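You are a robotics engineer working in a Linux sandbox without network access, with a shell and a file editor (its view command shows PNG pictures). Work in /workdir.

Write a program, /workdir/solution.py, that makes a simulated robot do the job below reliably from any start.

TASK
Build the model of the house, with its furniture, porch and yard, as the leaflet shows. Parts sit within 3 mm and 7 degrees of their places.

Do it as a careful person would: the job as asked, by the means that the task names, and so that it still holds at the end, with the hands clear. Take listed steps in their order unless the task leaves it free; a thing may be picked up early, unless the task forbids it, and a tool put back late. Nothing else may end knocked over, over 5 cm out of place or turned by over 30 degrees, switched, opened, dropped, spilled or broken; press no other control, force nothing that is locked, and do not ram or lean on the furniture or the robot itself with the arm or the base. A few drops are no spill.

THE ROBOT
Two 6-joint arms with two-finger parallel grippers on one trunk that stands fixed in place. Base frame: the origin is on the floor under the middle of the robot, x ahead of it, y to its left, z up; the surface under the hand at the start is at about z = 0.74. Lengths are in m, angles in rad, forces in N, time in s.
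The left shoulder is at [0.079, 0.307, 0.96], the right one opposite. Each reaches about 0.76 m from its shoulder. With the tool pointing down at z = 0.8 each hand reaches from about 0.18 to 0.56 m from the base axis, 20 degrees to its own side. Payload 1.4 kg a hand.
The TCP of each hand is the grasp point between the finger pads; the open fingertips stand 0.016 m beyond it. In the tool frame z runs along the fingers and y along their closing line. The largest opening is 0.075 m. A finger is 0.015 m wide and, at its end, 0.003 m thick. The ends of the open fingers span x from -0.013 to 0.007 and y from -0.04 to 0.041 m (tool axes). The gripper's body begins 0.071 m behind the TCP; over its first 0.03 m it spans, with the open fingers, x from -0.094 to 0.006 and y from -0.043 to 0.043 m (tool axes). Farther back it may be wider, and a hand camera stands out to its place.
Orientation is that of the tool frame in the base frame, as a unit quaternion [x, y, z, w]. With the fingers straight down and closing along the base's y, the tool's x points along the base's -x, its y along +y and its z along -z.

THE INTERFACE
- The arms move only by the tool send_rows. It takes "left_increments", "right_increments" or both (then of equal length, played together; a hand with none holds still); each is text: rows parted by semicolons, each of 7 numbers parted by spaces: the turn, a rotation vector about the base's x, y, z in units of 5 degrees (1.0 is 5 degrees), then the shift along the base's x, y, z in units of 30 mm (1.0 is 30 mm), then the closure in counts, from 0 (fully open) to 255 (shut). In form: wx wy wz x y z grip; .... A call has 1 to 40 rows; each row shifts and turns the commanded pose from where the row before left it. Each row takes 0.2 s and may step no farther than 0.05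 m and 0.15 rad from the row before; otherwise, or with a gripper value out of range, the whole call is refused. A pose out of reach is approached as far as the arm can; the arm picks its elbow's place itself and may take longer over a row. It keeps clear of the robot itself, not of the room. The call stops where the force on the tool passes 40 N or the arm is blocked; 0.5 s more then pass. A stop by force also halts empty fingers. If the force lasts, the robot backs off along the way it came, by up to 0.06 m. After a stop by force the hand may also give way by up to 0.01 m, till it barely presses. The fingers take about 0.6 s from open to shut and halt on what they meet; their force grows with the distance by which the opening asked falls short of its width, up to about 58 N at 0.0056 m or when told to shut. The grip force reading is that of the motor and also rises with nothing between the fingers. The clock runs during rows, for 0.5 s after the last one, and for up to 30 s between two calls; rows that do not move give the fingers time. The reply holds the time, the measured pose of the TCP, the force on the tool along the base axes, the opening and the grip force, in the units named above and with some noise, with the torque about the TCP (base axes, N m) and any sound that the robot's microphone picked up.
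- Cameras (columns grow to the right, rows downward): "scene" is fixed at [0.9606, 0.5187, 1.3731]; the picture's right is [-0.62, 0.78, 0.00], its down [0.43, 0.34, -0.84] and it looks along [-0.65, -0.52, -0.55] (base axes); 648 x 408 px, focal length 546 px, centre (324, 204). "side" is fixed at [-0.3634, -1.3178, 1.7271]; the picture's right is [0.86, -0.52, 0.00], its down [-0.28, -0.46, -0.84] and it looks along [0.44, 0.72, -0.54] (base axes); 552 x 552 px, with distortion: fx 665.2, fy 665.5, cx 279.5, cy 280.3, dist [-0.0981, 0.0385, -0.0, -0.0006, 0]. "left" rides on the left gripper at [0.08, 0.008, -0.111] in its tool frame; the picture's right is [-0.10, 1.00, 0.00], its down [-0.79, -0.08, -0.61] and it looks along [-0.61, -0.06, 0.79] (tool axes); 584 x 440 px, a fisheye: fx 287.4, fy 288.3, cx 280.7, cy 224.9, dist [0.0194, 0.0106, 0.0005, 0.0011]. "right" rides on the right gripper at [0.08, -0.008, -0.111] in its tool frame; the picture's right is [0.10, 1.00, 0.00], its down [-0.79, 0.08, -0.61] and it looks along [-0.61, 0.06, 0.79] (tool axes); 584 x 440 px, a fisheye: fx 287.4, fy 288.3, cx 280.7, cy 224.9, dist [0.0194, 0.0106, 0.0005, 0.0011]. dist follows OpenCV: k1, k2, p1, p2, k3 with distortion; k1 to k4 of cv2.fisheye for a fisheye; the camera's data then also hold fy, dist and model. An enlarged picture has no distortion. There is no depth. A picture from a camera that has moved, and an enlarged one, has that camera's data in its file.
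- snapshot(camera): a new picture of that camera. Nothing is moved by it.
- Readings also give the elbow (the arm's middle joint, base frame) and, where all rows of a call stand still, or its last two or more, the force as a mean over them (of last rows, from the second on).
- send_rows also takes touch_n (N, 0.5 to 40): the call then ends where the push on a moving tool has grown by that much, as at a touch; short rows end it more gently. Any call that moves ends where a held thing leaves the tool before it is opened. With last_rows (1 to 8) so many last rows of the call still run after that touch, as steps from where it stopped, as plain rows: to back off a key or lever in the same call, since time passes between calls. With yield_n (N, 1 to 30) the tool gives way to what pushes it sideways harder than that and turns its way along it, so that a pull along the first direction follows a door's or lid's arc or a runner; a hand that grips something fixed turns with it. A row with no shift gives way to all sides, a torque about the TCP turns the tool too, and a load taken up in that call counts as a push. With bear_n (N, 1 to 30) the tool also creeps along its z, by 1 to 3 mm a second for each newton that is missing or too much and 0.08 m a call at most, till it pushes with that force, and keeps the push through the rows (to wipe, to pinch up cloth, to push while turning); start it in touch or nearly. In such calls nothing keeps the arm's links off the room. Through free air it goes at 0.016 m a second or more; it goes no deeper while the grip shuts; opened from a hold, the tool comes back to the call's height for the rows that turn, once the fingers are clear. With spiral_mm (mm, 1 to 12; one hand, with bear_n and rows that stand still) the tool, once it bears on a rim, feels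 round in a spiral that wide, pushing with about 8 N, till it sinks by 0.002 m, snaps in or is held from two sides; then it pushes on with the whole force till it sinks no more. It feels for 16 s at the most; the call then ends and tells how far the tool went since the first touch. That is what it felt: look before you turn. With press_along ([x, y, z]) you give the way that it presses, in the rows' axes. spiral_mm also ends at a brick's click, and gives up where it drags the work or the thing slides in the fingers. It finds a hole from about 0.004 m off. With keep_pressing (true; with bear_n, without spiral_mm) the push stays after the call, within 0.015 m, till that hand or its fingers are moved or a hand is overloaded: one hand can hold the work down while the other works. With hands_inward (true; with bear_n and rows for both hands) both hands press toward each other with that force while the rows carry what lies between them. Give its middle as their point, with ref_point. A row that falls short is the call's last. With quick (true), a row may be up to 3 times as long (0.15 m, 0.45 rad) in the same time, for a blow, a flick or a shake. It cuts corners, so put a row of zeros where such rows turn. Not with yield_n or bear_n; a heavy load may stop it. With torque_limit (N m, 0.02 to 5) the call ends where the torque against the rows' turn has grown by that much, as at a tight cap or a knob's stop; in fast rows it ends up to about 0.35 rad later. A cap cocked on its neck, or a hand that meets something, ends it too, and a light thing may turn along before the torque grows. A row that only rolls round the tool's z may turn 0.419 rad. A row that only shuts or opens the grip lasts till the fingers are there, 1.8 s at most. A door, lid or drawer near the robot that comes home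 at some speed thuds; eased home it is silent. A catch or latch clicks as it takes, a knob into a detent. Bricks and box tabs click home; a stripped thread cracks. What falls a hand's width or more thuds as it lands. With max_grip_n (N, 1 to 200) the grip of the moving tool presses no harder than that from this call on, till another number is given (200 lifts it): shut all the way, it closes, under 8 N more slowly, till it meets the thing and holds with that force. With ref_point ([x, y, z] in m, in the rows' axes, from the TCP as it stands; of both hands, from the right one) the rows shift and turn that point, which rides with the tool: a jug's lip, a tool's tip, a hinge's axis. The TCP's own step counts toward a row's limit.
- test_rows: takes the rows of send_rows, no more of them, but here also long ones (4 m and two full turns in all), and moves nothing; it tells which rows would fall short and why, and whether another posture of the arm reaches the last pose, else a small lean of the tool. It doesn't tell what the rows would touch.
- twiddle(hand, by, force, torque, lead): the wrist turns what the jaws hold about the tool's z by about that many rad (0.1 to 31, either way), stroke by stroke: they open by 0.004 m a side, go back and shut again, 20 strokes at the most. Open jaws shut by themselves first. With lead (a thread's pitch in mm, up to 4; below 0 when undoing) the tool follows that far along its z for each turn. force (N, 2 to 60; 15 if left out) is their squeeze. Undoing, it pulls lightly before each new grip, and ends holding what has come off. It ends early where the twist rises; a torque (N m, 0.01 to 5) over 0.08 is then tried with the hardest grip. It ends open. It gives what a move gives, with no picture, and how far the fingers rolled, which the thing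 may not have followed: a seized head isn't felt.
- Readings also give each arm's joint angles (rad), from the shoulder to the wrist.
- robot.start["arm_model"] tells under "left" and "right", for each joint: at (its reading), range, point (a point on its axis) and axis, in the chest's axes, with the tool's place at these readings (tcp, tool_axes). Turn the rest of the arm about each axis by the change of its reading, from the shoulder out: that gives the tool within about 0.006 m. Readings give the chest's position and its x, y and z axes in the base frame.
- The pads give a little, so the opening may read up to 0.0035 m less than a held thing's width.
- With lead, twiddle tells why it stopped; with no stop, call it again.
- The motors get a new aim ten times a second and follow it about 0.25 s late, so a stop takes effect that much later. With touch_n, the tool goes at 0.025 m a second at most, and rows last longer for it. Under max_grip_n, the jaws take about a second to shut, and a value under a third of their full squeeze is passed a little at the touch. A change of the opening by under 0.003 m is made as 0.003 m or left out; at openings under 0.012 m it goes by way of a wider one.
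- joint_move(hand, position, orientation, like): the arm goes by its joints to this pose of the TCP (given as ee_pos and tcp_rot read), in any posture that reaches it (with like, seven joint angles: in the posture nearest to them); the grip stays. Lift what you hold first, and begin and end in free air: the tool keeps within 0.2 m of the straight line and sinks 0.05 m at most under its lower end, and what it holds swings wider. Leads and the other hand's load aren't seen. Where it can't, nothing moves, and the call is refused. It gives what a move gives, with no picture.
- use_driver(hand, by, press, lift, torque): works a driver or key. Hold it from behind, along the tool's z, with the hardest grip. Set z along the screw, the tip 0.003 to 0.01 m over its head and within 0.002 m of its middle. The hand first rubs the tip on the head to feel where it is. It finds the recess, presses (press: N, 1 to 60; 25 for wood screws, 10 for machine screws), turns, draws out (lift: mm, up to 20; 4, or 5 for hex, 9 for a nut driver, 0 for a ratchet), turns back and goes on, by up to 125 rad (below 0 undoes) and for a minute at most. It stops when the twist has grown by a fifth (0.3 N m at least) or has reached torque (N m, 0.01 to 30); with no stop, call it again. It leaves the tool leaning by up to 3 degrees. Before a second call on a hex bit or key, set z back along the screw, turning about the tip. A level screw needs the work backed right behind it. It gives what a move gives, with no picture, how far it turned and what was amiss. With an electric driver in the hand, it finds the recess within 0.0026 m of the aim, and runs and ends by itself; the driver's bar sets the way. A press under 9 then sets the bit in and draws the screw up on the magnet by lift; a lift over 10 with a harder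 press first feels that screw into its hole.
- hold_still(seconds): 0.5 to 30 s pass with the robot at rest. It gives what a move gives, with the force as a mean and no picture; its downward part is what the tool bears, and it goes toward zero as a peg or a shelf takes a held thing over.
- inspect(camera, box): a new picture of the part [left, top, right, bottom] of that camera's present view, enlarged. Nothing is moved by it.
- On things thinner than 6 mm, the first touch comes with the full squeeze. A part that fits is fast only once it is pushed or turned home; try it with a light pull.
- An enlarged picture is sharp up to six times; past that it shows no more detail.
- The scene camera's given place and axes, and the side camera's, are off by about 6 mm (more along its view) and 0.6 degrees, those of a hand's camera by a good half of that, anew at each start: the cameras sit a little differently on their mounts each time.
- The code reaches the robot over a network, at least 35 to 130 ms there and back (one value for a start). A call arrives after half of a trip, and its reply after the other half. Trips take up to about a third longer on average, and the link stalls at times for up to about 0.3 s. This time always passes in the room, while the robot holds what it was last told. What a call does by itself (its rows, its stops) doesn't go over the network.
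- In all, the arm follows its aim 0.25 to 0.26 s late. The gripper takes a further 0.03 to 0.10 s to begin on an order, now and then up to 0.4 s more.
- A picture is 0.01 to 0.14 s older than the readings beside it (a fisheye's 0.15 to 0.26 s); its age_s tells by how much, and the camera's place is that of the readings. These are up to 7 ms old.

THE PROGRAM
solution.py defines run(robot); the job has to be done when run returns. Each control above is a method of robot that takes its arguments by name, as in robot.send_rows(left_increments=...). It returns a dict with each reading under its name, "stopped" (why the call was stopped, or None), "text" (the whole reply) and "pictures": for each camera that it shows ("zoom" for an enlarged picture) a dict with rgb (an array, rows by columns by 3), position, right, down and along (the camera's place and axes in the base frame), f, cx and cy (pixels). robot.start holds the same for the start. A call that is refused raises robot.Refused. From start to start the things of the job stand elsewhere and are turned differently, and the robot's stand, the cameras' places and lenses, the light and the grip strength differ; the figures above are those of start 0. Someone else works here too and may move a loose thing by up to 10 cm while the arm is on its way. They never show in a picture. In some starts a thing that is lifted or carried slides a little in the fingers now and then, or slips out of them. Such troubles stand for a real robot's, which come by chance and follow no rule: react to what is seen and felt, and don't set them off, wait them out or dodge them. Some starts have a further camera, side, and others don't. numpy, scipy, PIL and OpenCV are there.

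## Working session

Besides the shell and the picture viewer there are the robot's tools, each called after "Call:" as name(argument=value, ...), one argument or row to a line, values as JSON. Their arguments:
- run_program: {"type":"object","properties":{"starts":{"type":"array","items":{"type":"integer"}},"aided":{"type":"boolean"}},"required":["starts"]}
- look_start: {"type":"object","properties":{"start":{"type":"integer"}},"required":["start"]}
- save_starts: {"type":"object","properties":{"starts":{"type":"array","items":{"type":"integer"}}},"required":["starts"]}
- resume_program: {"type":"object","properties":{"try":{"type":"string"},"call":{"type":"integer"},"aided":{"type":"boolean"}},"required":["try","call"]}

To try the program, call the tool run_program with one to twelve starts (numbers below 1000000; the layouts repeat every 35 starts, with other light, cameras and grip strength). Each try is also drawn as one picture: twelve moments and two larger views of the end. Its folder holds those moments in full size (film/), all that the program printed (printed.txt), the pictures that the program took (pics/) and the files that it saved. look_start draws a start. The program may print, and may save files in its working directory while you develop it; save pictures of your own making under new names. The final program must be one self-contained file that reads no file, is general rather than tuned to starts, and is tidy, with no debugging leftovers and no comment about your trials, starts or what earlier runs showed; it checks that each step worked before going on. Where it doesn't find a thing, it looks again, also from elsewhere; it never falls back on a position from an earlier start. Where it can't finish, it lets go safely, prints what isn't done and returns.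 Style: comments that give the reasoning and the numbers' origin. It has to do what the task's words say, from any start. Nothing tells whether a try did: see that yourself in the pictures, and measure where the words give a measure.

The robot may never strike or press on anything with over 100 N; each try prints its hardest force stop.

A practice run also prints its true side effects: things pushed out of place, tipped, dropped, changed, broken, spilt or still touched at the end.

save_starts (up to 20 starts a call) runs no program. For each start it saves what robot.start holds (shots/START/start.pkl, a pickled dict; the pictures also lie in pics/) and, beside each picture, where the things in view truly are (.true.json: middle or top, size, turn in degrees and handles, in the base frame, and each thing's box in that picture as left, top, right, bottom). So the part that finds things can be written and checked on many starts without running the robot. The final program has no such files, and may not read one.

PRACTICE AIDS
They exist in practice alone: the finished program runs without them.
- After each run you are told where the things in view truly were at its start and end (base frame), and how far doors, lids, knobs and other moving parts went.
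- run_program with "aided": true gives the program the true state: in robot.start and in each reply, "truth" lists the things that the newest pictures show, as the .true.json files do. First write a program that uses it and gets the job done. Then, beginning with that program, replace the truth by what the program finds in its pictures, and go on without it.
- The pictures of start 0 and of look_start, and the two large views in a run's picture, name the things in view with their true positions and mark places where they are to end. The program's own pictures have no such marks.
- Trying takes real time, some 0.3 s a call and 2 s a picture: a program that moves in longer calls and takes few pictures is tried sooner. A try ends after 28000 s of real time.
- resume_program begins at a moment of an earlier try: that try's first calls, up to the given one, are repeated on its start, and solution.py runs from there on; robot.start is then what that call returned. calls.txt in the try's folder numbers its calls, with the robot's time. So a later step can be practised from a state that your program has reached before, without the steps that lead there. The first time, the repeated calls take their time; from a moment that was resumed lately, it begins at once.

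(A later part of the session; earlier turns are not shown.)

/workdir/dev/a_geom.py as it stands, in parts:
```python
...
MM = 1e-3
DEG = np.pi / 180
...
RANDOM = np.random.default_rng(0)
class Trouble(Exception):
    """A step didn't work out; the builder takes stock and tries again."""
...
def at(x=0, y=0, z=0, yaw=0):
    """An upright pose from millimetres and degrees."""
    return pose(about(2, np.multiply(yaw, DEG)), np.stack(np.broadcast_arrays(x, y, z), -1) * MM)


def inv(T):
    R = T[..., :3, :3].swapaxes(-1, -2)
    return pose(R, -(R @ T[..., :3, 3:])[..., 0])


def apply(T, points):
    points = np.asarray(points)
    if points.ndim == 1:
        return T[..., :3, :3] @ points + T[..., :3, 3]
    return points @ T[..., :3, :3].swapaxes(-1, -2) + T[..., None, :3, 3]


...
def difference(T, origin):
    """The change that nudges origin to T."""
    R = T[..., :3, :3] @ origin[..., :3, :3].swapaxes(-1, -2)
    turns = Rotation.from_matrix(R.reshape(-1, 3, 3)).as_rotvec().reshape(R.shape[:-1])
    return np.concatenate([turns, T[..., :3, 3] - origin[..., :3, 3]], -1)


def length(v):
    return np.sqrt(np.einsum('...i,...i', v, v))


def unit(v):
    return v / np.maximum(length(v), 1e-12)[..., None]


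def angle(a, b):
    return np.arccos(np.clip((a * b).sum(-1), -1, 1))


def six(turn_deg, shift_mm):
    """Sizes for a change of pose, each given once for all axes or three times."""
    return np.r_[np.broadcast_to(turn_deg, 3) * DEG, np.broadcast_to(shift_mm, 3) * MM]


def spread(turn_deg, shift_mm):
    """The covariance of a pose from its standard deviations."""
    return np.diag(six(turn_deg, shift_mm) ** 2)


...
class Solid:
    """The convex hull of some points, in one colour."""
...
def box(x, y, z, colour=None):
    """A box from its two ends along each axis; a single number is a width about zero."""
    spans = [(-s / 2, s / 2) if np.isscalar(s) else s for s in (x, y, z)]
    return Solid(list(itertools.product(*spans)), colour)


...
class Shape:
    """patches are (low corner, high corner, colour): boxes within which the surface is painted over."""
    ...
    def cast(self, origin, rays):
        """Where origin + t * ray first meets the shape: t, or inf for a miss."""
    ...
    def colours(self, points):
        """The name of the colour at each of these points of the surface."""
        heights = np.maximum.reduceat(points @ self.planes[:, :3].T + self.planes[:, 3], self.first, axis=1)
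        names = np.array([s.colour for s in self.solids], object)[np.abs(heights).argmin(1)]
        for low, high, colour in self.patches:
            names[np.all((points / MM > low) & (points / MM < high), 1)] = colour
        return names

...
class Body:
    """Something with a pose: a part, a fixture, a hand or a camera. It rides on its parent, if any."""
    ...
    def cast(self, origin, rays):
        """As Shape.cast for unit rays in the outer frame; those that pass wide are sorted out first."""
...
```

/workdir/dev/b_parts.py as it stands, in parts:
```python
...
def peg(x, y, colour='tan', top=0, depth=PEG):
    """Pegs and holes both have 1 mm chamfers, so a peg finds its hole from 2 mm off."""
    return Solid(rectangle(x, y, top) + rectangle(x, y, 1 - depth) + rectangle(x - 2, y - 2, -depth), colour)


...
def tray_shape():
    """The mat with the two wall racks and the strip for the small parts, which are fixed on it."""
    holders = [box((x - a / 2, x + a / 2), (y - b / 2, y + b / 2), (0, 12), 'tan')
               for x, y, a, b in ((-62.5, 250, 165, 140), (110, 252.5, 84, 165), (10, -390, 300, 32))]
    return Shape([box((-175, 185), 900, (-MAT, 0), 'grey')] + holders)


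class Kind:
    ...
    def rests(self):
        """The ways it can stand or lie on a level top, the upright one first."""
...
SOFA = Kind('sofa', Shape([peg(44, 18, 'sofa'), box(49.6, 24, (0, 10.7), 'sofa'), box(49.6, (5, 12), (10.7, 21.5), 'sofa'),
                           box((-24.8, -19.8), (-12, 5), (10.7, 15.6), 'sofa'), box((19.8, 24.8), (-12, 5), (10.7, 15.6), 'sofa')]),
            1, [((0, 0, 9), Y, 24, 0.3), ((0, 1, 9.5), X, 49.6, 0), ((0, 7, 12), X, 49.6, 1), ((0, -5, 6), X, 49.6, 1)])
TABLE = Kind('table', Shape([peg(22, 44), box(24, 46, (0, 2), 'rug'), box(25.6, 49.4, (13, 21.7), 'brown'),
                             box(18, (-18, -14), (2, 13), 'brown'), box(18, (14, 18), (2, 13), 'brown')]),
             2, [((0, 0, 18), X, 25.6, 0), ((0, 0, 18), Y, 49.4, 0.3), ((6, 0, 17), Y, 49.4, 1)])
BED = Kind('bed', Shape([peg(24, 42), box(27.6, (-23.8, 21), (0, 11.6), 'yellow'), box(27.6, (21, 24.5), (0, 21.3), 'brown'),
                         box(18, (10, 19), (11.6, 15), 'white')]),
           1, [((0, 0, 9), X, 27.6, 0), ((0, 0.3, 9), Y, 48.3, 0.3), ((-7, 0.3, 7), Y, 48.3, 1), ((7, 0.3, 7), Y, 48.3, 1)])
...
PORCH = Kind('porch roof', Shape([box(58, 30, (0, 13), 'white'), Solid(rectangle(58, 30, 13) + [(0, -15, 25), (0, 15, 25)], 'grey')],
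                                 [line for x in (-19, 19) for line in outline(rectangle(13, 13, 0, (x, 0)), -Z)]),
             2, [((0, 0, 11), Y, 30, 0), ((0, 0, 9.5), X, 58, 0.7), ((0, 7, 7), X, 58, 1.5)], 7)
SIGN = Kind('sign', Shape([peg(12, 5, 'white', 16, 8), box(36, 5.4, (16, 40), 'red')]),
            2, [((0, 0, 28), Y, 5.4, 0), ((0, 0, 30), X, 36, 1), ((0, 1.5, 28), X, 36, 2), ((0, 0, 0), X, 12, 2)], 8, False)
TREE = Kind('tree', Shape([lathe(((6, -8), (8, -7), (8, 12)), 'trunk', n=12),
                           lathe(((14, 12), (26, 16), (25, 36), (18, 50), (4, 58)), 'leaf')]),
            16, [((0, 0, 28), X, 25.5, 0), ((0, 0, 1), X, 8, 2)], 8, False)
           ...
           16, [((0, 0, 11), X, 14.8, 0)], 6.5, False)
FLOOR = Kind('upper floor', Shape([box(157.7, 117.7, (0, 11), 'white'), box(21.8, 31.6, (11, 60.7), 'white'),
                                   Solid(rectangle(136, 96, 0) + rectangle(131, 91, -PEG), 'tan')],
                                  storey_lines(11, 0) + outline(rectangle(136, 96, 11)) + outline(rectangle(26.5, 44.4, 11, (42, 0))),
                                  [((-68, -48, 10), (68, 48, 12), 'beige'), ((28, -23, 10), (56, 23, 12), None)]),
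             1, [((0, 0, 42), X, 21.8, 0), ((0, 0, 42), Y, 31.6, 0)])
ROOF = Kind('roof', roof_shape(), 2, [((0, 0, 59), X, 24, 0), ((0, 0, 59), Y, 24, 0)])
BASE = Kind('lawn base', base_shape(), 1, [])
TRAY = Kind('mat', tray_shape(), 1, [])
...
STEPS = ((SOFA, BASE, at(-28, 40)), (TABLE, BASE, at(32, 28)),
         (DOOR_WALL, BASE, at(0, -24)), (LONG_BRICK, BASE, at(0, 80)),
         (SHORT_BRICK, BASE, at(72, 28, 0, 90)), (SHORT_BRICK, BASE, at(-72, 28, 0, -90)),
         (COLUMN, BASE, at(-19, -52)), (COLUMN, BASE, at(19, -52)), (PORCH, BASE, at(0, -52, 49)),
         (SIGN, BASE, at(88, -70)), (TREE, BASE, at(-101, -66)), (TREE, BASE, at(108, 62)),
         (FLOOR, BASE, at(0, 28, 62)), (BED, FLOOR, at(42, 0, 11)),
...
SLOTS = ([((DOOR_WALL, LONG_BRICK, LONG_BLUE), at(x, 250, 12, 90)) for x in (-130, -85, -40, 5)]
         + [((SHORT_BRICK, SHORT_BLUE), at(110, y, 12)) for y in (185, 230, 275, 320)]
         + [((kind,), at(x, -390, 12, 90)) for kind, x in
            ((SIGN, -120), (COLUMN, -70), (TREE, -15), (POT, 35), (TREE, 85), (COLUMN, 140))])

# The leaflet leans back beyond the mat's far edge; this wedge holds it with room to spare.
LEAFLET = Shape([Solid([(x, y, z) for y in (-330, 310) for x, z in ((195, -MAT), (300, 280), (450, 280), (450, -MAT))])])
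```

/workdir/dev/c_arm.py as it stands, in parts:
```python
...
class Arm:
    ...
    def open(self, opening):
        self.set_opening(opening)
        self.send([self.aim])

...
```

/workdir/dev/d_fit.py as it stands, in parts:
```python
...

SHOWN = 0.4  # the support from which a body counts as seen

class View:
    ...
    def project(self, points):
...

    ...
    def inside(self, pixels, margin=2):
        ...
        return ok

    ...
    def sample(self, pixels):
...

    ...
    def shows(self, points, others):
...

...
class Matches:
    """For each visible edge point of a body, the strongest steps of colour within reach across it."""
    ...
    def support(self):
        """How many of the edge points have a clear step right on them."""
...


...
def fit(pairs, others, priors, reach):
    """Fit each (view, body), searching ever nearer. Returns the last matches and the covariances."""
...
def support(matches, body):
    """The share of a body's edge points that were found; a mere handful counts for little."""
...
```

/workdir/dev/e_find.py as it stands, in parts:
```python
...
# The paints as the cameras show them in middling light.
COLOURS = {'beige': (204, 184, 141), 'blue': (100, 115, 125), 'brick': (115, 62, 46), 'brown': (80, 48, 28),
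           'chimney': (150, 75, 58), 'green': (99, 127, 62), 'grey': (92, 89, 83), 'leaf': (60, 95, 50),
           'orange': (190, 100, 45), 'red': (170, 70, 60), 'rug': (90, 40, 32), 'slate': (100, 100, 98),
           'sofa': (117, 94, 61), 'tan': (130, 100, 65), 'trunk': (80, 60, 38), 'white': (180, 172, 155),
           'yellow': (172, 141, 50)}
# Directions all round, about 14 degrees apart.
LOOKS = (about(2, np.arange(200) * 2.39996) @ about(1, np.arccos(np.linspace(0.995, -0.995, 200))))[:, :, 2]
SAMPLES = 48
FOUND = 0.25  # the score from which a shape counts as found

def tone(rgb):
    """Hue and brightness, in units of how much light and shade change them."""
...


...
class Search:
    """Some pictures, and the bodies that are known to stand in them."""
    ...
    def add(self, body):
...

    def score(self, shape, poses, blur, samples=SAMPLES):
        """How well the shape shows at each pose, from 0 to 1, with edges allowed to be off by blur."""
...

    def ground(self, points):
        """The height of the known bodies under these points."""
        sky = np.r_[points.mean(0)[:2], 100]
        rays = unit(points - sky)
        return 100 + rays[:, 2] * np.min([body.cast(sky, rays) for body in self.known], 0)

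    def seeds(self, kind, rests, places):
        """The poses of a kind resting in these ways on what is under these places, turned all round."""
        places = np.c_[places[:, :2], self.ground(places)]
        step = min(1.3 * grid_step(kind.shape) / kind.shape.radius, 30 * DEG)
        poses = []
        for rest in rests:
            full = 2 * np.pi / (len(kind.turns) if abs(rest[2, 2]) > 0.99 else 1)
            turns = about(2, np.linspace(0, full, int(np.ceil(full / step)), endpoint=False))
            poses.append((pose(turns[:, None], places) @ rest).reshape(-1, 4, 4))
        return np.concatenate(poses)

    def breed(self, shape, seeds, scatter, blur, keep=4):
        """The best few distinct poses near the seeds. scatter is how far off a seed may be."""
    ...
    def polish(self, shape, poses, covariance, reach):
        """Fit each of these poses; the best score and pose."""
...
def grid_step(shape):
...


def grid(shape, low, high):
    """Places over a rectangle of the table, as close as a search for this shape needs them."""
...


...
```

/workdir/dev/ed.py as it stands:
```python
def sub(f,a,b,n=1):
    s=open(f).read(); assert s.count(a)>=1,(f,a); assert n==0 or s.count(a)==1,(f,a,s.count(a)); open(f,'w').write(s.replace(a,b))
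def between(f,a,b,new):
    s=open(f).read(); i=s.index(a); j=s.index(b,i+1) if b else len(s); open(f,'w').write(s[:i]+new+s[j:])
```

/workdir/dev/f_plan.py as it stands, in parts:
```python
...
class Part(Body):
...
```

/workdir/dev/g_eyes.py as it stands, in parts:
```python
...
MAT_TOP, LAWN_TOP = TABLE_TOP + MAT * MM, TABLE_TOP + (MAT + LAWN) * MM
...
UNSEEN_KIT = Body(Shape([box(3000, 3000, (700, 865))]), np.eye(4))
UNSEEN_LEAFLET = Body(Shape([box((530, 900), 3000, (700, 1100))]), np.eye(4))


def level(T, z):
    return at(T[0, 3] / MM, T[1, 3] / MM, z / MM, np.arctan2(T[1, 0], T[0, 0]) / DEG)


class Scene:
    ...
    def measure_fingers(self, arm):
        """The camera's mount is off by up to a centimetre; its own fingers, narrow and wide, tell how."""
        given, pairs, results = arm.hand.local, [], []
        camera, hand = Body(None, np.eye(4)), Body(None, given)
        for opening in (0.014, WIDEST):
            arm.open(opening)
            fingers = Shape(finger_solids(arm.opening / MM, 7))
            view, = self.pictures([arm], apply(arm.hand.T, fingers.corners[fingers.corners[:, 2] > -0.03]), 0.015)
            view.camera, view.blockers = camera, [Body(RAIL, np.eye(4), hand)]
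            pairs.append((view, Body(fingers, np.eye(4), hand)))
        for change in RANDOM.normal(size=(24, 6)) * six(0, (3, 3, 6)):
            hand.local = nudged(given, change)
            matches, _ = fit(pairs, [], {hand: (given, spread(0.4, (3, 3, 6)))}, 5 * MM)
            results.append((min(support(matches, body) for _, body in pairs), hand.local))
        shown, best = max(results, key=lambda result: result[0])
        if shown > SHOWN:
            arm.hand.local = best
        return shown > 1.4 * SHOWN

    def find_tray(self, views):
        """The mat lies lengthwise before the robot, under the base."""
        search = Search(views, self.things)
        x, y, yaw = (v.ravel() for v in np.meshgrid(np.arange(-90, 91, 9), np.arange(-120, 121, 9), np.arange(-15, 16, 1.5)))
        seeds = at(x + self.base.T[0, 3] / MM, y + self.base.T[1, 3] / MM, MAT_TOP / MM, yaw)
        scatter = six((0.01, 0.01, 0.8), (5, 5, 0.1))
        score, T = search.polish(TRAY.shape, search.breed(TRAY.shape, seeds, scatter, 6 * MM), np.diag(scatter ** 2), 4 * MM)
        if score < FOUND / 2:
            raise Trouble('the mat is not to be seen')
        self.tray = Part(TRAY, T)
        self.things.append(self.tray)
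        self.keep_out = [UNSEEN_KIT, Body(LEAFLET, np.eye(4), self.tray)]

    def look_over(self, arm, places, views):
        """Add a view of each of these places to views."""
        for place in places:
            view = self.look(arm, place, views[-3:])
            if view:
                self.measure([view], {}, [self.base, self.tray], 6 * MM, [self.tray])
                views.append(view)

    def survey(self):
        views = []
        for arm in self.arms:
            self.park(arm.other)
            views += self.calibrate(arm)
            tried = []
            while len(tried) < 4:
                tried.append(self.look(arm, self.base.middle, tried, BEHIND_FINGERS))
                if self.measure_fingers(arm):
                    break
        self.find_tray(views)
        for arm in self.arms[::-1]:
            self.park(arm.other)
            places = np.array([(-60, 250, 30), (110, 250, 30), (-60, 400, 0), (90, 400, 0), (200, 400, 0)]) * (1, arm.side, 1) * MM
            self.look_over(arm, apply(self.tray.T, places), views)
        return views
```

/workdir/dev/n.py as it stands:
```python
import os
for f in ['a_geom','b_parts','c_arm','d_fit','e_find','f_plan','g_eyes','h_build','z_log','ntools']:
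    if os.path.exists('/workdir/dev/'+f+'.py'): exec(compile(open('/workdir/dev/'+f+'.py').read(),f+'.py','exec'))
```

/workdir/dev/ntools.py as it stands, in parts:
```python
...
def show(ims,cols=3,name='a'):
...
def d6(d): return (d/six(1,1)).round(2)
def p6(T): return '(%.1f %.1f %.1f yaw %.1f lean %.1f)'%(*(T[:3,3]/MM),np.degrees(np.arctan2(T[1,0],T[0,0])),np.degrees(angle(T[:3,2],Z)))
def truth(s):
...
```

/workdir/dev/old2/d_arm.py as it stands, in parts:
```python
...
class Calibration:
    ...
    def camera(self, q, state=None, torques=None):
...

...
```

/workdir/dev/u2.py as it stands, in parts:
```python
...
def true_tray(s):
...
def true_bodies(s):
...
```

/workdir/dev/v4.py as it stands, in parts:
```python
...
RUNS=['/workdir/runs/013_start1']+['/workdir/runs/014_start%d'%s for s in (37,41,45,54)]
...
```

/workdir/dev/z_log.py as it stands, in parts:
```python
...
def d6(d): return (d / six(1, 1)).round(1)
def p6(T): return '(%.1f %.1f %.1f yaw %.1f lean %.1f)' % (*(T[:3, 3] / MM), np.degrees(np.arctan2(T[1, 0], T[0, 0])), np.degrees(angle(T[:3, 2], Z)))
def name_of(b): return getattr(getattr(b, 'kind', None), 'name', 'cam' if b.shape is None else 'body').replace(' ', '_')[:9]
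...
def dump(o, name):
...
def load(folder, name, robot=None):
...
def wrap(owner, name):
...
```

```bash
cd /workdir/dev; python3 - <<'E'
from ed import *
sub('b_parts.py',"(10, -390, 300, 32)","(10, -390, 300, 31)")
sub('b_parts.py',"box(157.7, 117.7, (0, 11), 'white'), box(21.8, 31.6, (11, 60.7), 'white')","box(158, 118, (0, 11), 'white'), box(21.8, 31.8, (11, 60.8), 'white')")
E
cat > v7.py <<'E'
exec(open('n.py').read()); use('u2.py'); use('v4.py')
import collections; C=collections.defaultdict(list)
for F,s in zip(RUNS,(1,37,41,45,54)):
    sc,views=load(F,'survey'); sc.things.remove(sc.tray); t=time.time(); Scene.find_tray.__closure__[1].cell_contents(sc,views[:10]) if 0 else None
    os.makedirs('rec',exist_ok=True); sc.find_tray(views[:10])
    B=true_bodies(s); W=sc.base.T@inv([b for b in B if b.kind is BASE][0].T); tr=W@true_tray(s); print(s,d6(difference(sc.tray.T,tr)),time.time()-t)
    pri={v.camera:(v.camera.local,spread(.3,2.5)) for v in views}
    m,c=fit(itertools.product(views,[sc.base,sc.tray]),sc.things,pri,5*MM)
    S=Search(views,sc.things); out=[]
    for kinds,T in SLOTS: out.append('/'.join('%.2f'%S.score(k.shape,(sc.tray.T@T)[None],1.2*MM)[0] for k in kinds))
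    print(*out)
    B=[Part(b.kind,W@b.T) for b in B if b.kind is not TRAY and not b.tilt]+[sc.tray]
    for kinds,T in SLOTS[10:13]:
        if S.score(kinds[0].shape,(sc.tray.T@T)[None],1.2*MM)[0]>.2 and all(length(b.T[:3,3]-(sc.tray.T@T)[:3,3])>.01 for b in B): B.append(Part(kinds[0],sc.tray.T@T))
    for v in views:
        for b in B:
            eye=apply(inv(b.T),v.eye); r=unit(RANDOM.uniform(b.shape.low,b.shape.high,(300,3))-eye); t=b.shape.cast(eye,r); P=(eye+r*t[:,None])[np.isfinite(t)]
            P=P[v.shows(apply(b.T,P),[o for o in B if o is not b])]
            if len(P)>20 and length(eye)<.45:
                for n,col in zip(b.shape.colours(P),v.sample(v.project(apply(b.T,P))[:,None])[:,0]):
                    if n: C[(n,b.kind.name if n in('grey','white','brown','tan') else '')].append(col)
    pickle.dump([v.camera.local for v in views]+[sc.tray.local],open(F+'/rec/cams.pkl','wb'))
for k in sorted(C):
    a=np.array(C[k]); t=tone(a); print(k,len(a),np.median(a,0).round(),COLOURS[k[0]],'off',(np.median(t,0)-tone(COLOURS[k[0]])).round(1),'mad',(1.48*np.median(np.abs(t-np.median(t,0)),0)).round(1))
E
python3 v7.py
```

```text
  tray (333.9 -50.7 749.4 yaw 0.3 lean 0.0)
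1 [-0.01 -0.01 -0.07 -0.4   0.56  0.38] 3.788846731185913
0.21/0.19/0.43 0.41/0.42/0.23 0.20/0.19/0.45 0.42/0.47/0.20 0.45/0.24 0.20/0.41 0.40/0.22 0.17/0.51 0.17 0.47 0.04 0.06 0.35 0.47
  tray (321.5 -57.5 748.8 yaw 0.6 lean 0.0)
37 [ 0.02 -0.    0.08  0.02 -5.01 -0.22] 3.560999870300293
0.17/0.16/0.43 0.36/0.35/0.16 0.17/0.16/0.34 0.37/0.39/0.18 0.29/0.15 0.13/0.24 0.28/0.16 0.14/0.37 0.08 0.37 0.36 0.29 0.31 0.33
  tray (327.5 -48.0 749.3 yaw -0.2 lean 0.0)
41 [ 0.02 -0.01  0.21 -0.14  0.44  0.28] 3.417816162109375
0.18/0.18/0.46 0.41/0.39/0.22 0.20/0.18/0.48 0.40/0.46/0.20 0.45/0.22 0.19/0.37 0.34/0.20 0.18/0.42 0.17 0.52 0.33 0.05 0.41 0.45
  tray (426.5 -105.3 749.3 yaw -1.3 lean 0.0)
45 [-0.01 -0.03  0.07 -0.03  0.54  0.34] 3.535477638244629
0.20/0.18/0.51 0.46/0.43/0.21 0.21/0.18/0.42 0.38/0.46/0.21 0.49/0.22 0.20/0.39 0.41/0.23 0.18/0.45 0.19 0.45 0.04 0.04 0.41 0.46
  tray (330.4 -47.3 749.3 yaw -2.8 lean 0.0)
54 [-0.04  0.01 -0.39 -0.36  0.34  0.35] 3.57368803024292
0.16/0.16/0.40 0.41/0.37/0.19 0.17/0.17/0.40 0.40/0.44/0.18 0.48/0.22 0.21/0.37 0.35/0.19 0.18/0.41 0.14 0.49 0.05 0.39 0.39 0.40
('beige', '') 8788 [209. 183. 141.] (204, 184, 141) off [ 0.2 -0.   0. ] mad [0.3 0.2 0.4]
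('blue', '') 25062 [84. 91. 93.] (100, 115, 125) off [ 0.3 -0.4 -0.4] mad [0.5 0.3 0.8]
('brick', '') 24927 [102.  56.  41.] (115, 62, 46) off [-0.1  0.  -0.2] mad [0.7 0.4 0.7]
('brown', 'bed') 359 [58. 41. 28.] (80, 48, 28) off [-0.9  0.5 -0.3] mad [0.6 0.7 0.9]
('brown', 'table') 3945 [81. 52. 32.] (80, 48, 28) off [-0.3  0.2  0.1] mad [0.3 0.4 0.3]
('chimney', '') 592 [120.  61.  46.] (150, 75, 58) off [-0.1 -0.2 -0.4] mad [0.5 0.3 1.1]
('green', '') 7665 [105. 129.  71.] (99, 127, 62) off [0.2 0.5 0.1] mad [0.3 0.4 0.3]
('grey', 'mat') 3197 [102.  97.  90.] (92, 89, 83) off [ 0.1 -0.   0.1] mad [0.2 0.2 0.5]
('grey', 'porch roof') 3959 [67. 64. 61.] (92, 89, 83) off [ 0.   0.1 -0.5] mad [0.1 0.1 0.3]
('leaf', '') 8316 [59. 79. 47.] (60, 95, 50) off [ 0.8  0.5 -0.1] mad [0.5 0.2 0.8]
('orange', '') 1996 [202. 118.  62.] (190, 100, 45) off [-0.5  0.6  0.3] mad [0.4 0.4 0.4]
('red', '') 2677 [173. 100.  81.] (170, 70, 60) off [-3.  -0.1  0.3] mad [2.  0.4 0.6]
('rug', '') 388 [63. 38. 28.] (90, 40, 32) off [-1.4 -0.1 -0.3] mad [0.5 0.3 0.7]
('slate', '') 5225 [93. 88. 88.] (100, 100, 98) off [ 0.2 -0.  -0.2] mad [0.1 0.2 0.4]
('sofa', '') 3152 [102.  78.  50.] (117, 94, 61) off [ 0.3 -0.1 -0.3] mad [0.2 0.3 0.5]
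('tan', 'bed') 19 [47. 32. 11.] (130, 100, 65) off [ 0.5 -1.8 -2. ] mad [0.3 0.6 0.4]
('tan', 'doorway wall') 1 [51. 39. 28.] (130, 100, 65) off [-0.1  0.7 -1.4] mad [0. 0. 0.]
('tan', 'long blue wall') 2 [61. 54. 44.] (130, 100, 65) off [-0.9  1.2 -0.9] mad [0.  0.  0.2]
('tan', 'long brick wall') 1 [112.  69.  43.] (130, 100, 65) off [ 1.3 -0.1 -0.5] mad [0. 0. 0.]
('tan', 'mat') 599 [98. 76. 54.] (130, 100, 65) off [-0.1  0.3 -0.4] mad [0.4 0.5 0.9]
('tan', 'short blue wall') 2 [59. 45. 28.] (130, 100, 65) off [-0.1  0.1 -1.3] mad [0.  0.2 0.7]
('tan', 'short brick wall') 4 [38. 22. 12.] (130, 100, 65) off [ 0.9  0.1 -2.1] mad [0.7 0.1 0.2]
('tan', 'table') 78 [65. 49. 36.] (130, 100, 65) off [ 0.   0.7 -1.1] mad [0.9 0.6 0.4]
('trunk', '') 158 [48. 39. 23.] (80, 60, 38) off [-0.2 -0.4 -0.7] mad [1.  0.6 0.8]
('white', 'bed') 503 [141. 122.  94.] (180, 172, 155) off [ 0.5 -0.6 -0.6] mad [0.4 0.6 0.4]
('white', 'column') 10060 [172. 150. 124.] (180, 172, 155) off [ 0.5 -0.3 -0.2] mad [0.5 0.6 0.9]
('white', 'porch roof') 302 [64. 56. 48.] (180, 172, 155) off [ 0.3 -0.2 -1.8] mad [0.3 0.3 0.5]
('white', 'sign') 426 [157. 123.  81.] (180, 172, 155) off [ 1.3 -1.4 -0.6] mad [0.6 0.7 0.4]
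('white', 'upper floor') 2596 [190. 175. 152.] (180, 172, 155) off [ 0.2 -0.2  0. ] mad [0.4 0.4 0.8]
('yellow', '') 3116 [153. 116.  39.] (172, 141, 50) off [ 0.5 -0.2 -0.3] mad [0.2 0.3 0.3]
```

```bash
cd /workdir/dev; python3 - <<'E'
from ed import *
between('e_find.py','COLOURS = {','# Directions all round','''COLOURS = {'beige': (206, 183, 141), 'blue': (90, 100, 104), 'brick': (106, 58, 43), 'brown': (78, 50, 31),
           'chimney': (128, 64, 49), 'green': (103, 128, 68), 'grey': (85, 81, 76), 'leaf': (59, 81, 47),
           'orange': (200, 115, 60), 'red': (172, 85, 70), 'rug': (66, 38, 28), 'slate': (95, 91, 90),
           'sofa': (105, 81, 52), 'tan': (105, 80, 55), 'trunk': (55, 43, 26), 'white': (178, 162, 138),
           'yellow': (158, 122, 42)}
''')
sub('b_parts.py',"peg(12, 5, 'white', 16, 8)","peg(12, 5, 'tan', 16, 8)")
sub('b_parts.py','''# The leaflet leans''','''# Before its walls are told apart, the mat is fitted with a plain wall in each rack's slot.
LOADED_TRAY = Shape(TRAY.shape.solids + [Solid(apply(T, kinds[0].shape.solids[0].corners) / MM) for kinds, T in SLOTS[:8]])

# The leaflet leans''')
between('g_eyes.py','    def find_tray','    def look_over','''    def find_tray(self, views):
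        """The mat lies lengthwise before the robot, under the base."""
        search = Search(views, self.things)
        x, y, yaw = (v.ravel() for v in np.meshgrid(np.arange(-90, 91, 9), np.arange(-120, 121, 9), np.arange(-15, 16, 1.5)))
        seeds = at(x + self.base.T[0, 3] / MM, y + self.base.T[1, 3] / MM, MAT_TOP / MM, yaw)
        scatter = six((0.01, 0.01, 0.8), (5, 5, 0.1))
        _, T = search.polish(LOADED_TRAY, search.breed(LOADED_TRAY, seeds, scatter, 6 * MM), np.diag(scatter ** 2), 4 * MM)
        # Its many parallel edges leave false fits a few millimetres beside the true one.
        beside = T @ at((0, 5, -5, 0, 0), (0, 0, 0, 5, -5))
        score, T = search.polish(LOADED_TRAY, beside, np.diag(scatter ** 2), 3 * MM)
        if score < FOUND / 2:
            raise Trouble('the mat is not to be seen')
        self.tray = Part(TRAY, T)
        self.tray.shape = LOADED_TRAY
        self.things.append(self.tray)
        self.keep_out = [UNSEEN_KIT, Body(LEAFLET, np.eye(4), self.tray)]

''')
sub('e_find.py','''    def ground(self, points):''','''    def busy(self, shape, places):
        """Those places, raised onto what is under them, near which most views have edges that cross."""
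        places = np.c_[places[:, :2], self.ground(places)]
        votes = np.zeros((2, len(places)))
        for view, edges, depth in zip(self.views, self.edges, self.depths):
            sight = places + Z * (shape.high - shape.low).min() / 2 - view.eye
            pixels = view.project(sight + view.eye)
            u, v = (pixels + 0.5).clip(0, view.size - 1).astype(int).T
            radius = shape.radius * view.f[0] / length(sight)
            shown = view.inside(pixels) & (depth[v // self.STEP, u // self.STEP] > length(sight)) & (radius > 6)
            crossing = np.maximum(edges[v, u], np.roll(edges[v, u], 4, 1)).min(1) / 3 < 0.7 * radius
            votes += shown & crossing, shown
        return places[votes[0] > 0.6 * votes[1]]

    def ground(self, points):''')
sub('e_find.py','''resting in these ways on what is under these places, turned all round."""
        places = np.c_[places[:, :2], self.ground(places)]
''','''resting in these ways at these places, turned all round."""
        places = self.busy(kind.shape, places)
''')
E
cat > v8.py <<'E'
exec(open('n.py').read()); use('u2.py'); use('v4.py')
for F,s in list(zip(RUNS,(1,37,41,45,54))):
    sc,views=load(F,'survey'); sc.things.remove(sc.tray); t=time.time(); sc.find_tray(views[:10])
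    B=true_bodies(s); W=sc.base.T@inv([b for b in B if b.kind is BASE][0].T); tr=W@true_tray(s); print(s,d6(difference(sc.tray.T,tr)),time.time()-t)
    pri={v.camera:(v.camera.local,spread(.3,2.5)) for v in views}; pri[sc.tray]=(sc.tray.T,spread((.01,.01,.2),(1,1,.2)))
    m,c=fit(itertools.product(views,[sc.base,sc.tray]),sc.things,pri,5*MM); print(d6(difference(sc.tray.T,tr)),support(m,sc.tray))
    out=[];t=time.time()
    for kinds,T in SLOTS:
        o=[]
        for k in kinds:
            b=Part(k,T,sc.tray); mm=[Matches(v,b,sc.things,1.5*MM) for v in views]; o.append('%.2f'%support(mm,b))
        out.append('/'.join(o))
    print(*out,time.time()-t)
    dump((sc,views),'s%d'%s); os.replace('rec/s%d.pkl'%s,F+'/rec/survey2.pkl') if 0 else None
    pickle.dump([v.camera.local for v in views]+[sc.tray.local],open(F+'/rec/cams.pkl','wb'))
E
python3 v8.py
```

```text
  tray (333.8 -50.7 749.4 yaw 0.4 lean 0.0)
1 [ 0.   -0.04 -0.05 -0.49  0.52  0.41] 5.836949110031128
[ 0.   -0.04 -0.02 -0.21  0.17  0.34] 0.7445925881845967
0.74/0.71/0.75 0.75/0.71/0.74 0.76/0.72/0.78 0.72/0.76/0.72 0.78/0.75 0.67/0.78 0.79/0.75 0.70/0.81 0.50 0.69 0.33 0.37 0.68 0.75 0.7779228687286377
  tray (321.2 -52.5 749.2 yaw 0.5 lean 0.0)
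37 [-0.04  0.03 -0.03 -0.26  0.01  0.19] 5.718547105789185
[-0.04  0.03  0.02 -0.12 -0.11  0.37] 0.7276011880096858
0.71/0.69/0.73 0.74/0.70/0.73 0.75/0.71/0.78 0.69/0.73/0.69 0.73/0.70 0.65/0.75 0.73/0.70 0.68/0.77 0.49 0.71 0.73 0.70 0.72 0.74 0.7634842395782471
  tray (327.4 -48.1 749.5 yaw -0.2 lean 0.0)
41 [ 0.04 -0.01  0.2  -0.19  0.27  0.46] 5.842316389083862
[ 0.04 -0.01  0.27 -0.15  0.05  0.38] 0.7389121857370479
0.72/0.69/0.73 0.73/0.70/0.73 0.72/0.70/0.74 0.70/0.74/0.69 0.75/0.72 0.68/0.78 0.76/0.73 0.70/0.79 0.53 0.69 0.62 0.33 0.68 0.74 0.8524315357208252
  tray (426.4 -105.4 749.4 yaw -1.3 lean 0.0)
45 [-0.   -0.03  0.08 -0.1   0.42  0.42] 5.86551833152771
[-0.   -0.03  0.04 -0.05  0.2   0.34] 0.7459409811863287
0.74/0.70/0.75 0.77/0.71/0.75 0.75/0.69/0.79 0.72/0.78/0.72 0.77/0.73 0.68/0.77 0.74/0.72 0.68/0.77 0.49 0.68 0.29 0.36 0.74 0.69 0.7697839736938477
  tray (330.4 -47.0 749.4 yaw -2.8 lean 0.1)
54 [-0.05 -0.01 -0.4  -0.35  0.64  0.4 ] 5.780040264129639
[-0.05 -0.01 -0.4  -0.52  0.19  0.52] 0.7272178199436155
0.70/0.68/0.72 0.70/0.66/0.69 0.72/0.69/0.74 0.69/0.73/0.69 0.75/0.72 0.69/0.79 0.74/0.71 0.68/0.78 0.52 0.71 0.30 0.73 0.74 0.70 0.8895459175109863
```

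```bash
cd /workdir/dev; python3 - <<'E'
from ed import *
sub('d_fit.py',"SHOWN = 0.4  # the support from which a body counts as seen","SHOWN = 0.5  # the support from which a body counts as seen: about 0.75 where it is, 0.3 where it isn't")
sub('g_eyes.py',"return shown > 1.4 * SHOWN","return shown > 1.2 * SHOWN")
sub('g_eyes.py','''    def survey(self):''','''    def take_stock(self, views):
        """Tell what stands in the holders, and find the other parts wherever they lie."""
        wanted, search = [kind for kind, _, _ in STEPS], Search(views, self.things)
        worth = np.zeros((len(SLOTS), len(wanted)))
        for row, (kinds, local) in zip(worth, SLOTS):
            for kind in kinds:
                part = Part(kind, local, self.tray)
                # The score knows the colours; the support has every window's edge.
                row[[kind is other for other in wanted]] = (search.score(kind.shape, part.T[None], 1.2 * MM)[0] + support(
                    [Matches(view, part, self.things, 1.5 * MM) for view in views], part))
        held = [(i, j) for i, j in zip(*linear_sum_assignment(-worth)) if worth[i, j] > SHOWN + FOUND / 2]
        self.tray.shape = TRAY.shape
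        self.things += [Part(wanted[j], self.tray.T @ SLOTS[i][1]) for i, j in held]
        search = Search(views, self.things)
        for kind in sorted(np.delete(wanted, [j for _, j in held]), key=lambda kind: -kind.shape.radius):
            part = self.find(search, kind, grid(kind.shape, *WORKSPACE))
            if part:
                search.add(part)

    def find(self, search, kind, places):
        """Add a part of this kind to the scene if it is at one of these places; upright is likeliest."""
        score, T = search.find(kind, kind.rests[:1], places)
        if score < SURE:
            score, T = max((score, T), search.find(kind, kind.rests[1:], places), key=lambda result: result[0])
        if score < FOUND:
            return None
        self.things.append(Part(kind, T))
        return self.things[-1]

    def survey(self):''')
sub('g_eyes.py','''def level(''','''WORKSPACE = (0.16, -0.62), (0.7, 0.56)  # the part of the table that the hands can reach


def level(''')
sub('g_eyes.py',"(700, 1100))]), np.eye(4))\n\n\nWORK","(700, 1100))]), np.eye(4))\nWORK")
sub('e_find.py',"FOUND = 0.25  # the score from which a shape counts as found","FOUND, SURE = 0.25, 0.4  # the scores from which a shape counts as found, and as found beyond doubt")
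open('z_log.py','a').write('''@wrap(Search, 'find')
def _(old, self, kind, rests, places):
    t = time.time(); s, T = old(self, kind, rests, places); print('  find', kind.name, len(rests), len(places), len(self.busy(kind.shape, places)), '%.2f' % s, p6(T), '%.1fs' % (time.time() - t)); return s, T
''')
E
cat > v9.py <<'E'
if 'MM' not in globals(): exec(open('n.py').read())
use('u2.py'); use('v4.py')
def fixed(F):
    sc,views=load(F,'survey'); C=pickle.load(open(F+'/rec/cams.pkl','rb'))
    for b,T in zip([v.camera for v in views]+[sc.tray],C): b.local=T
    sc.tray.shape=LOADED_TRAY; return sc,views
def compare(sc,s):
    B=true_bodies(s); W=sc.base.T@inv([b for b in B if b.kind is BASE][0].T); out=[]
    for b in B:
        if b.kind in (BASE,TRAY): continue
        c=[p for p in sc.things if getattr(p,'kind',0) is b.kind]
        if not c: out.append(name_of(b)+' MISSING'); continue
        p=min(c,key=lambda p:length(p.middle-apply(W,b.middle))); d=length(p.middle-apply(W,b.middle))/MM
        yaw=np.abs(difference(p.T@b.kind.turns,W@b.T)[:,2]).min()/DEG; tilt=angle(p.T[:3,2],Z)/DEG
        if d>2 or abs(tilt-b.tilt)>3 or (yaw>3 and len(b.kind.turns)<16): out.append('%s d%.1f yaw%.0f tilt%.0f/%.0f'%(name_of(b),d,yaw,tilt,b.tilt))
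    print(s,len(sc.things)-3,'parts',*out,sep=' | ')
if __name__=='__main__':
  for F,s in list(zip(RUNS,(1,37,41,45,54))):
    sc,views=fixed(F); t=time.time(); sc.take_stock(views); print(time.time()-t); compare(sc,s)
E
python3 v9.py
```

```text
Still running in the background as job /tmp/bash_jobs.1000/5f98dfea5fcd (pid 3616).
```

```bash
cat /tmp/bash_jobs.1000/5f98dfea5fcd/stdout; kill -INT 3616; pkill -INT -f v9.py; sleep 2; cat /tmp/bash_jobs.1000/5f98dfea5fcd/stdout /tmp/bash_jobs.1000/5f98dfea5fcd/stderr | tail -70
```

```text
  find roof 1 7068 6913 0.50 (426.5 -305.2 755.1 yaw 90.5 lean 0.2) 20.6s
  find upper floor 1 8896 8264 0.66 (240.7 -301.6 756.7 yaw -89.7 lean 0.3) 36.1s
  find porch roof 1 25596 13800 0.57 (512.3 358.4 749.7 yaw 53.1 lean 1.8) 23.9s
  find tree 1 25596 13120 0.52 (375.5 -461.2 757.8 yaw -5.8 lean 0.5) 5.5s
  find table 1 25596 12315 0.43 (240.8 362.7 757.6 yaw 39.2 lean 2.7) 18.9s
  find bed 1 25596 12343 0.48 (410.5 365.3 757.6 yaw 16.3 lean 5.6) 39.2s
  find sofa 1 25596 12085 0.53 (326.6 315.0 756.0 yaw -43.7 lean 2.0) 37.4s
  find chimney pot 1 25596 3514 0.46 (332.7 -344.8 756.3 yaw 35.2 lean 1.0) 3.5s
194.1691699028015
1 | 20 | parts | bed d1.4 yaw0 tilt6/0
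  find roof 1 7068 6853 0.42 (412.7 -306.2 755.9 yaw 90.4 lean 1.3) 21.1s
  find upper floor 1 8896 8293 0.64 (228.6 -303.2 756.8 yaw -89.8 lean 0.3) 45.9s
  find porch roof 1 25596 13935 0.50 (495.1 325.2 747.5 yaw 29.7 lean 8.9) 24.8s
  find table 1 25596 12657 0.35 (307.7 380.5 752.3 yaw 50.9 lean 18.5) 21.9s
  find table 3 25596 12657 0.39 (228.9 417.3 752.1 yaw 88.9 lean 85.7) 93.8s
  find bed 1 25596 12654 0.45 (393.8 438.5 748.0 yaw 161.0 lean 0.3) 40.7s
  find sofa 1 25596 12446 0.59 (303.4 375.1 756.3 yaw -39.2 lean 1.5) 40.8s
296.96135902404785
37 | 20 | parts | porch_roo d2.2 yaw1 tilt9/0
  find roof 1 7068 6834 0.48 (417.9 -303.8 755.8 yaw 90.0 lean 0.6) 22.6s
  find upper floor 1 8896 8247 0.64 (232.3 -297.8 756.5 yaw -90.2 lean 0.2) 54.2s
  find porch roof 1 25596 13833 0.49 (400.6 381.4 749.5 yaw 136.6 lean 0.6) 25.2s
  find table 1 25596 12547 0.60 (239.3 400.3 757.6 yaw 69.0 lean 1.1) 21.1s
  find bed 1 25596 12508 0.46 (401.2 307.4 757.3 yaw 84.6 lean 0.5) 39.0s
  find sofa 1 25596 12303 0.46 (490.2 437.5 747.1 yaw 27.1 lean 2.1) 36.6s
  find chimney pot 1 25596 3611 0.41 (324.8 -391.1 756.7 yaw 26.6 lean 1.6) 1.9s
208.28590369224548
41 | 20 | parts | table d2.2 yaw0 tilt1/0 | sofa d2.4 yaw0 tilt2/0 | bed d2.1 yaw0 tilt0/0 | porch_roo d2.0 yaw0 tilt1/0
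  find roof 1 7068 6943 0.49 (509.3 -362.4 755.9 yaw 88.7 lean 0.4) 19.4s
  find upper floor 1 8896 8576 0.63 (325.4 -353.1 756.5 yaw -91.3 lean 0.0) 51.5s
  find porch roof 1 25596 12878 0.63 (612.8 255.4 750.0 yaw 143.1 lean 2.2) 17.8s
  find tree 1 25596 12208 0.55 (405.2 -465.6 757.7 yaw 21.5 lean 0.7) 4.5s
  find table 1 25596 11401 0.54 (320.7 281.8 756.5 yaw 88.9 lean 1.1) 14.4s
Traceback (most recent call last):
  File "/workdir/dev/v9.py", line 19, in <module>
    sc,views=fixed(F); t=time.time(); sc.take_stock(views); print(time.time()-t); compare(sc,s)
                                      ~~~~~~~~~~~~~^^^^^^^
  File "g_eyes.py", line 181, in take_stock
    part = self.find(search, kind, grid(kind.shape, *WORKSPACE))
  File "g_eyes.py", line 187, in find
    score, T = search.find(kind, kind.rests[:1], places)
               ~~~~~~~~~~~^^^^^^^^^^^^^^^^^^^^^^^^^^^^^^
  File "z_log.py", line 59, in <lambda>
    new = lambda *a, **k: f(old, *a, **k)
                          ~^^^^^^^^^^^^^^
  File "z_log.py", line 86, in _
    t = time.time(); s, T = old(self, kind, rests, places); print('  find', kind.name, len(rests), len(places), len(self.busy(kind.shape, places)), '%.2f' % s, p6(T), '%.1fs' % (time.time() - t)); return s, T
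                            ~~~^^^^^^^^^^^^^^^^^^^^^^^^^^^
  File "e_find.py", line 161, in find
    poses = self.breed(kind.shape, self.seeds(kind, rests, places), scatter, 0.6 * step)
  File "e_find.py", line 133, in breed
    seeds = seeds[np.argsort(-self.score(shape, seeds, blur, 12))[:max(1500, len(seeds) // 40)]]
                              ~~~~~~~~~~^^^^^^^^^^^^^^^^^^^^^^^^
  File "e_find.py", line 87, in score
    along, across = (np.exp(-0.5 * (edges[v, u, (k + n) % 8] / width) ** 2) for n in (0, 4))
    ^^^^^^^^^^^^^
  File "e_find.py", line 87, in <genexpr>
    along, across = (np.exp(-0.5 * (edges[v, u, (k + n) % 8] / width) ** 2) for n in (0, 4))
                     ~~~~~~^^^^^^^^^^^^^^^^^^^^^^^^^^^^^^^^^^^^^^^^^^^^^^^^
KeyboardInterrupt
```

```bash
cd /workdir/dev; cat > w1.py <<'E'
exec(open('n.py').read()); use('v9.py')
def measures(self,shape,places):
    places=np.c_[places[:,:2],self.ground(places)]; prot=tone([COLOURS[c] for c in {s.colour for s in shape.solids}]); out=[]
    for view,edges,tones,depth in zip(self.views,self.edges,self.tones,self.depths):
        sight=places+Z*(shape.high-shape.low).min()*.6-view.eye; pixels=view.project(sight+view.eye)
        u,v=(pixels+.5).clip(0,view.size-1).astype(int).T; radius=shape.radius*view.f[0]/length(sight)
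        shown=view.inside(pixels)&(depth[v//4,u//4]>length(sight)); w=shown*np.minimum(radius/30,1)**2
        e=edges[v,u]/3/radius[:,None]
        out.append([w,w*np.exp(-.5*length(tones[v,u][:,None]-prot).min(1)**2),w*np.exp(-.5*(np.maximum(e,np.roll(e,4,1)).min(1)/.5)**2),w*np.exp(-.5*(e/.6)**2).mean(1)])
    o=np.sum(out,0); return o[1:]/(o[0]+.15)
for F,s in list(zip(RUNS,(1,37,41,45,54))):
    sc,views=fixed(F); B=true_bodies(s); W=sc.base.T@inv([b for b in B if b.kind is BASE][0].T)
    t=time.time(); S=Search(views,sc.things); t1=time.time()-t; line=[]
    for k in (ROOF,FLOOR,PORCH,TREE,TABLE,BED,SOFA):
        b=[b for b in B if b.kind is k][0]; P=grid(k.shape,*WORKSPACE); t=time.time(); A,Bq,Cq=measures(S,k.shape,P); t=time.time()-t
        near=length(P[:,:2]-apply(W,b.middle)[:2])<grid_step(k.shape)
        line.append(name_of(b)[:5]+str([int((x>x[near].max()).sum()) for x in (A,Cq,A*Bq,A*Cq,A*Cq**2)]).replace(' ',''))
        if k in (ROOF,FLOOR): S.add(Part(k,W@b.T))
    print(s,*line,'%.1f %.1f'%(t1,t))
E
python3 w1.py
```

```text
1 roof[1409,164,314,472,244] upper[1564,3022,859,828,924] porch[1571,11691,7494,5273,6866] tree[54,145,9,8,4] table[2208,5403,380,247,351] bed[26,4421,336,228,613] sofa[1461,4396,76,23,39] 3.9 0.3
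37 roof[2993,231,1782,1999,1567] upper[148,2841,262,219,277] porch[3520,7523,3132,1974,2580] tree[152,1714,62,56,44] table[7605,2034,2032,1988,1528] bed[6793,2566,1578,1558,1181] sofa[335,3738,254,67,108] 3.8 0.3
41 roof[2575,545,1310,1582,1108] upper[2093,3261,938,1080,935] porch[2731,4521,594,350,434] tree[347,2208,117,87,97] table[28,7592,504,239,506] bed[0,400,12,8,18] sofa[188,4707,199,75,110] 3.7 0.3
45 roof[1876,224,808,1005,595] upper[1974,2871,1014,1212,952] porch[917,9136,3299,2089,3436] tree[147,647,17,22,13] table[3738,6033,697,681,835] bed[323,4910,627,585,1080] sofa[906,1528,29,21,30] 2.7 0.2
54 roof[1669,369,546,763,400] upper[495,3010,202,174,185] porch[1139,11142,3384,1492,3734] tree[503,275,66,65,24] table[52,8556,830,301,825] bed[119,3259,204,163,290] sofa[1889,6621,388,323,421] 2.9 0.2
```

```bash
cd /workdir/dev; cat > w2.py <<'E'
exec(open('w1.py').read().split('for F,s in')[0])
sc,views=fixed(RUNS[0]); S=Search(views,sc.things); P=grid(PORCH.shape,*WORKSPACE); A,Bq,Cq=measures(S,PORCH.shape,P); n=len(np.arange(.16,.7,.005))
ims=[cv2.resize(cv2.applyColorMap((255*x.reshape(-1,n)).astype(np.uint8),cv2.COLORMAP_VIRIDIS)[...,::-1],None,fx=2,fy=2) for x in (A,Bq,Cq)]
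v=views[18]; e=S.edges[18].min(2)==0; im=v.rgb.copy(); im[e]=(255,0,255)
show([np.hstack(ims),im],2)
E
python3 w2.py
```

```text
(no output)
```

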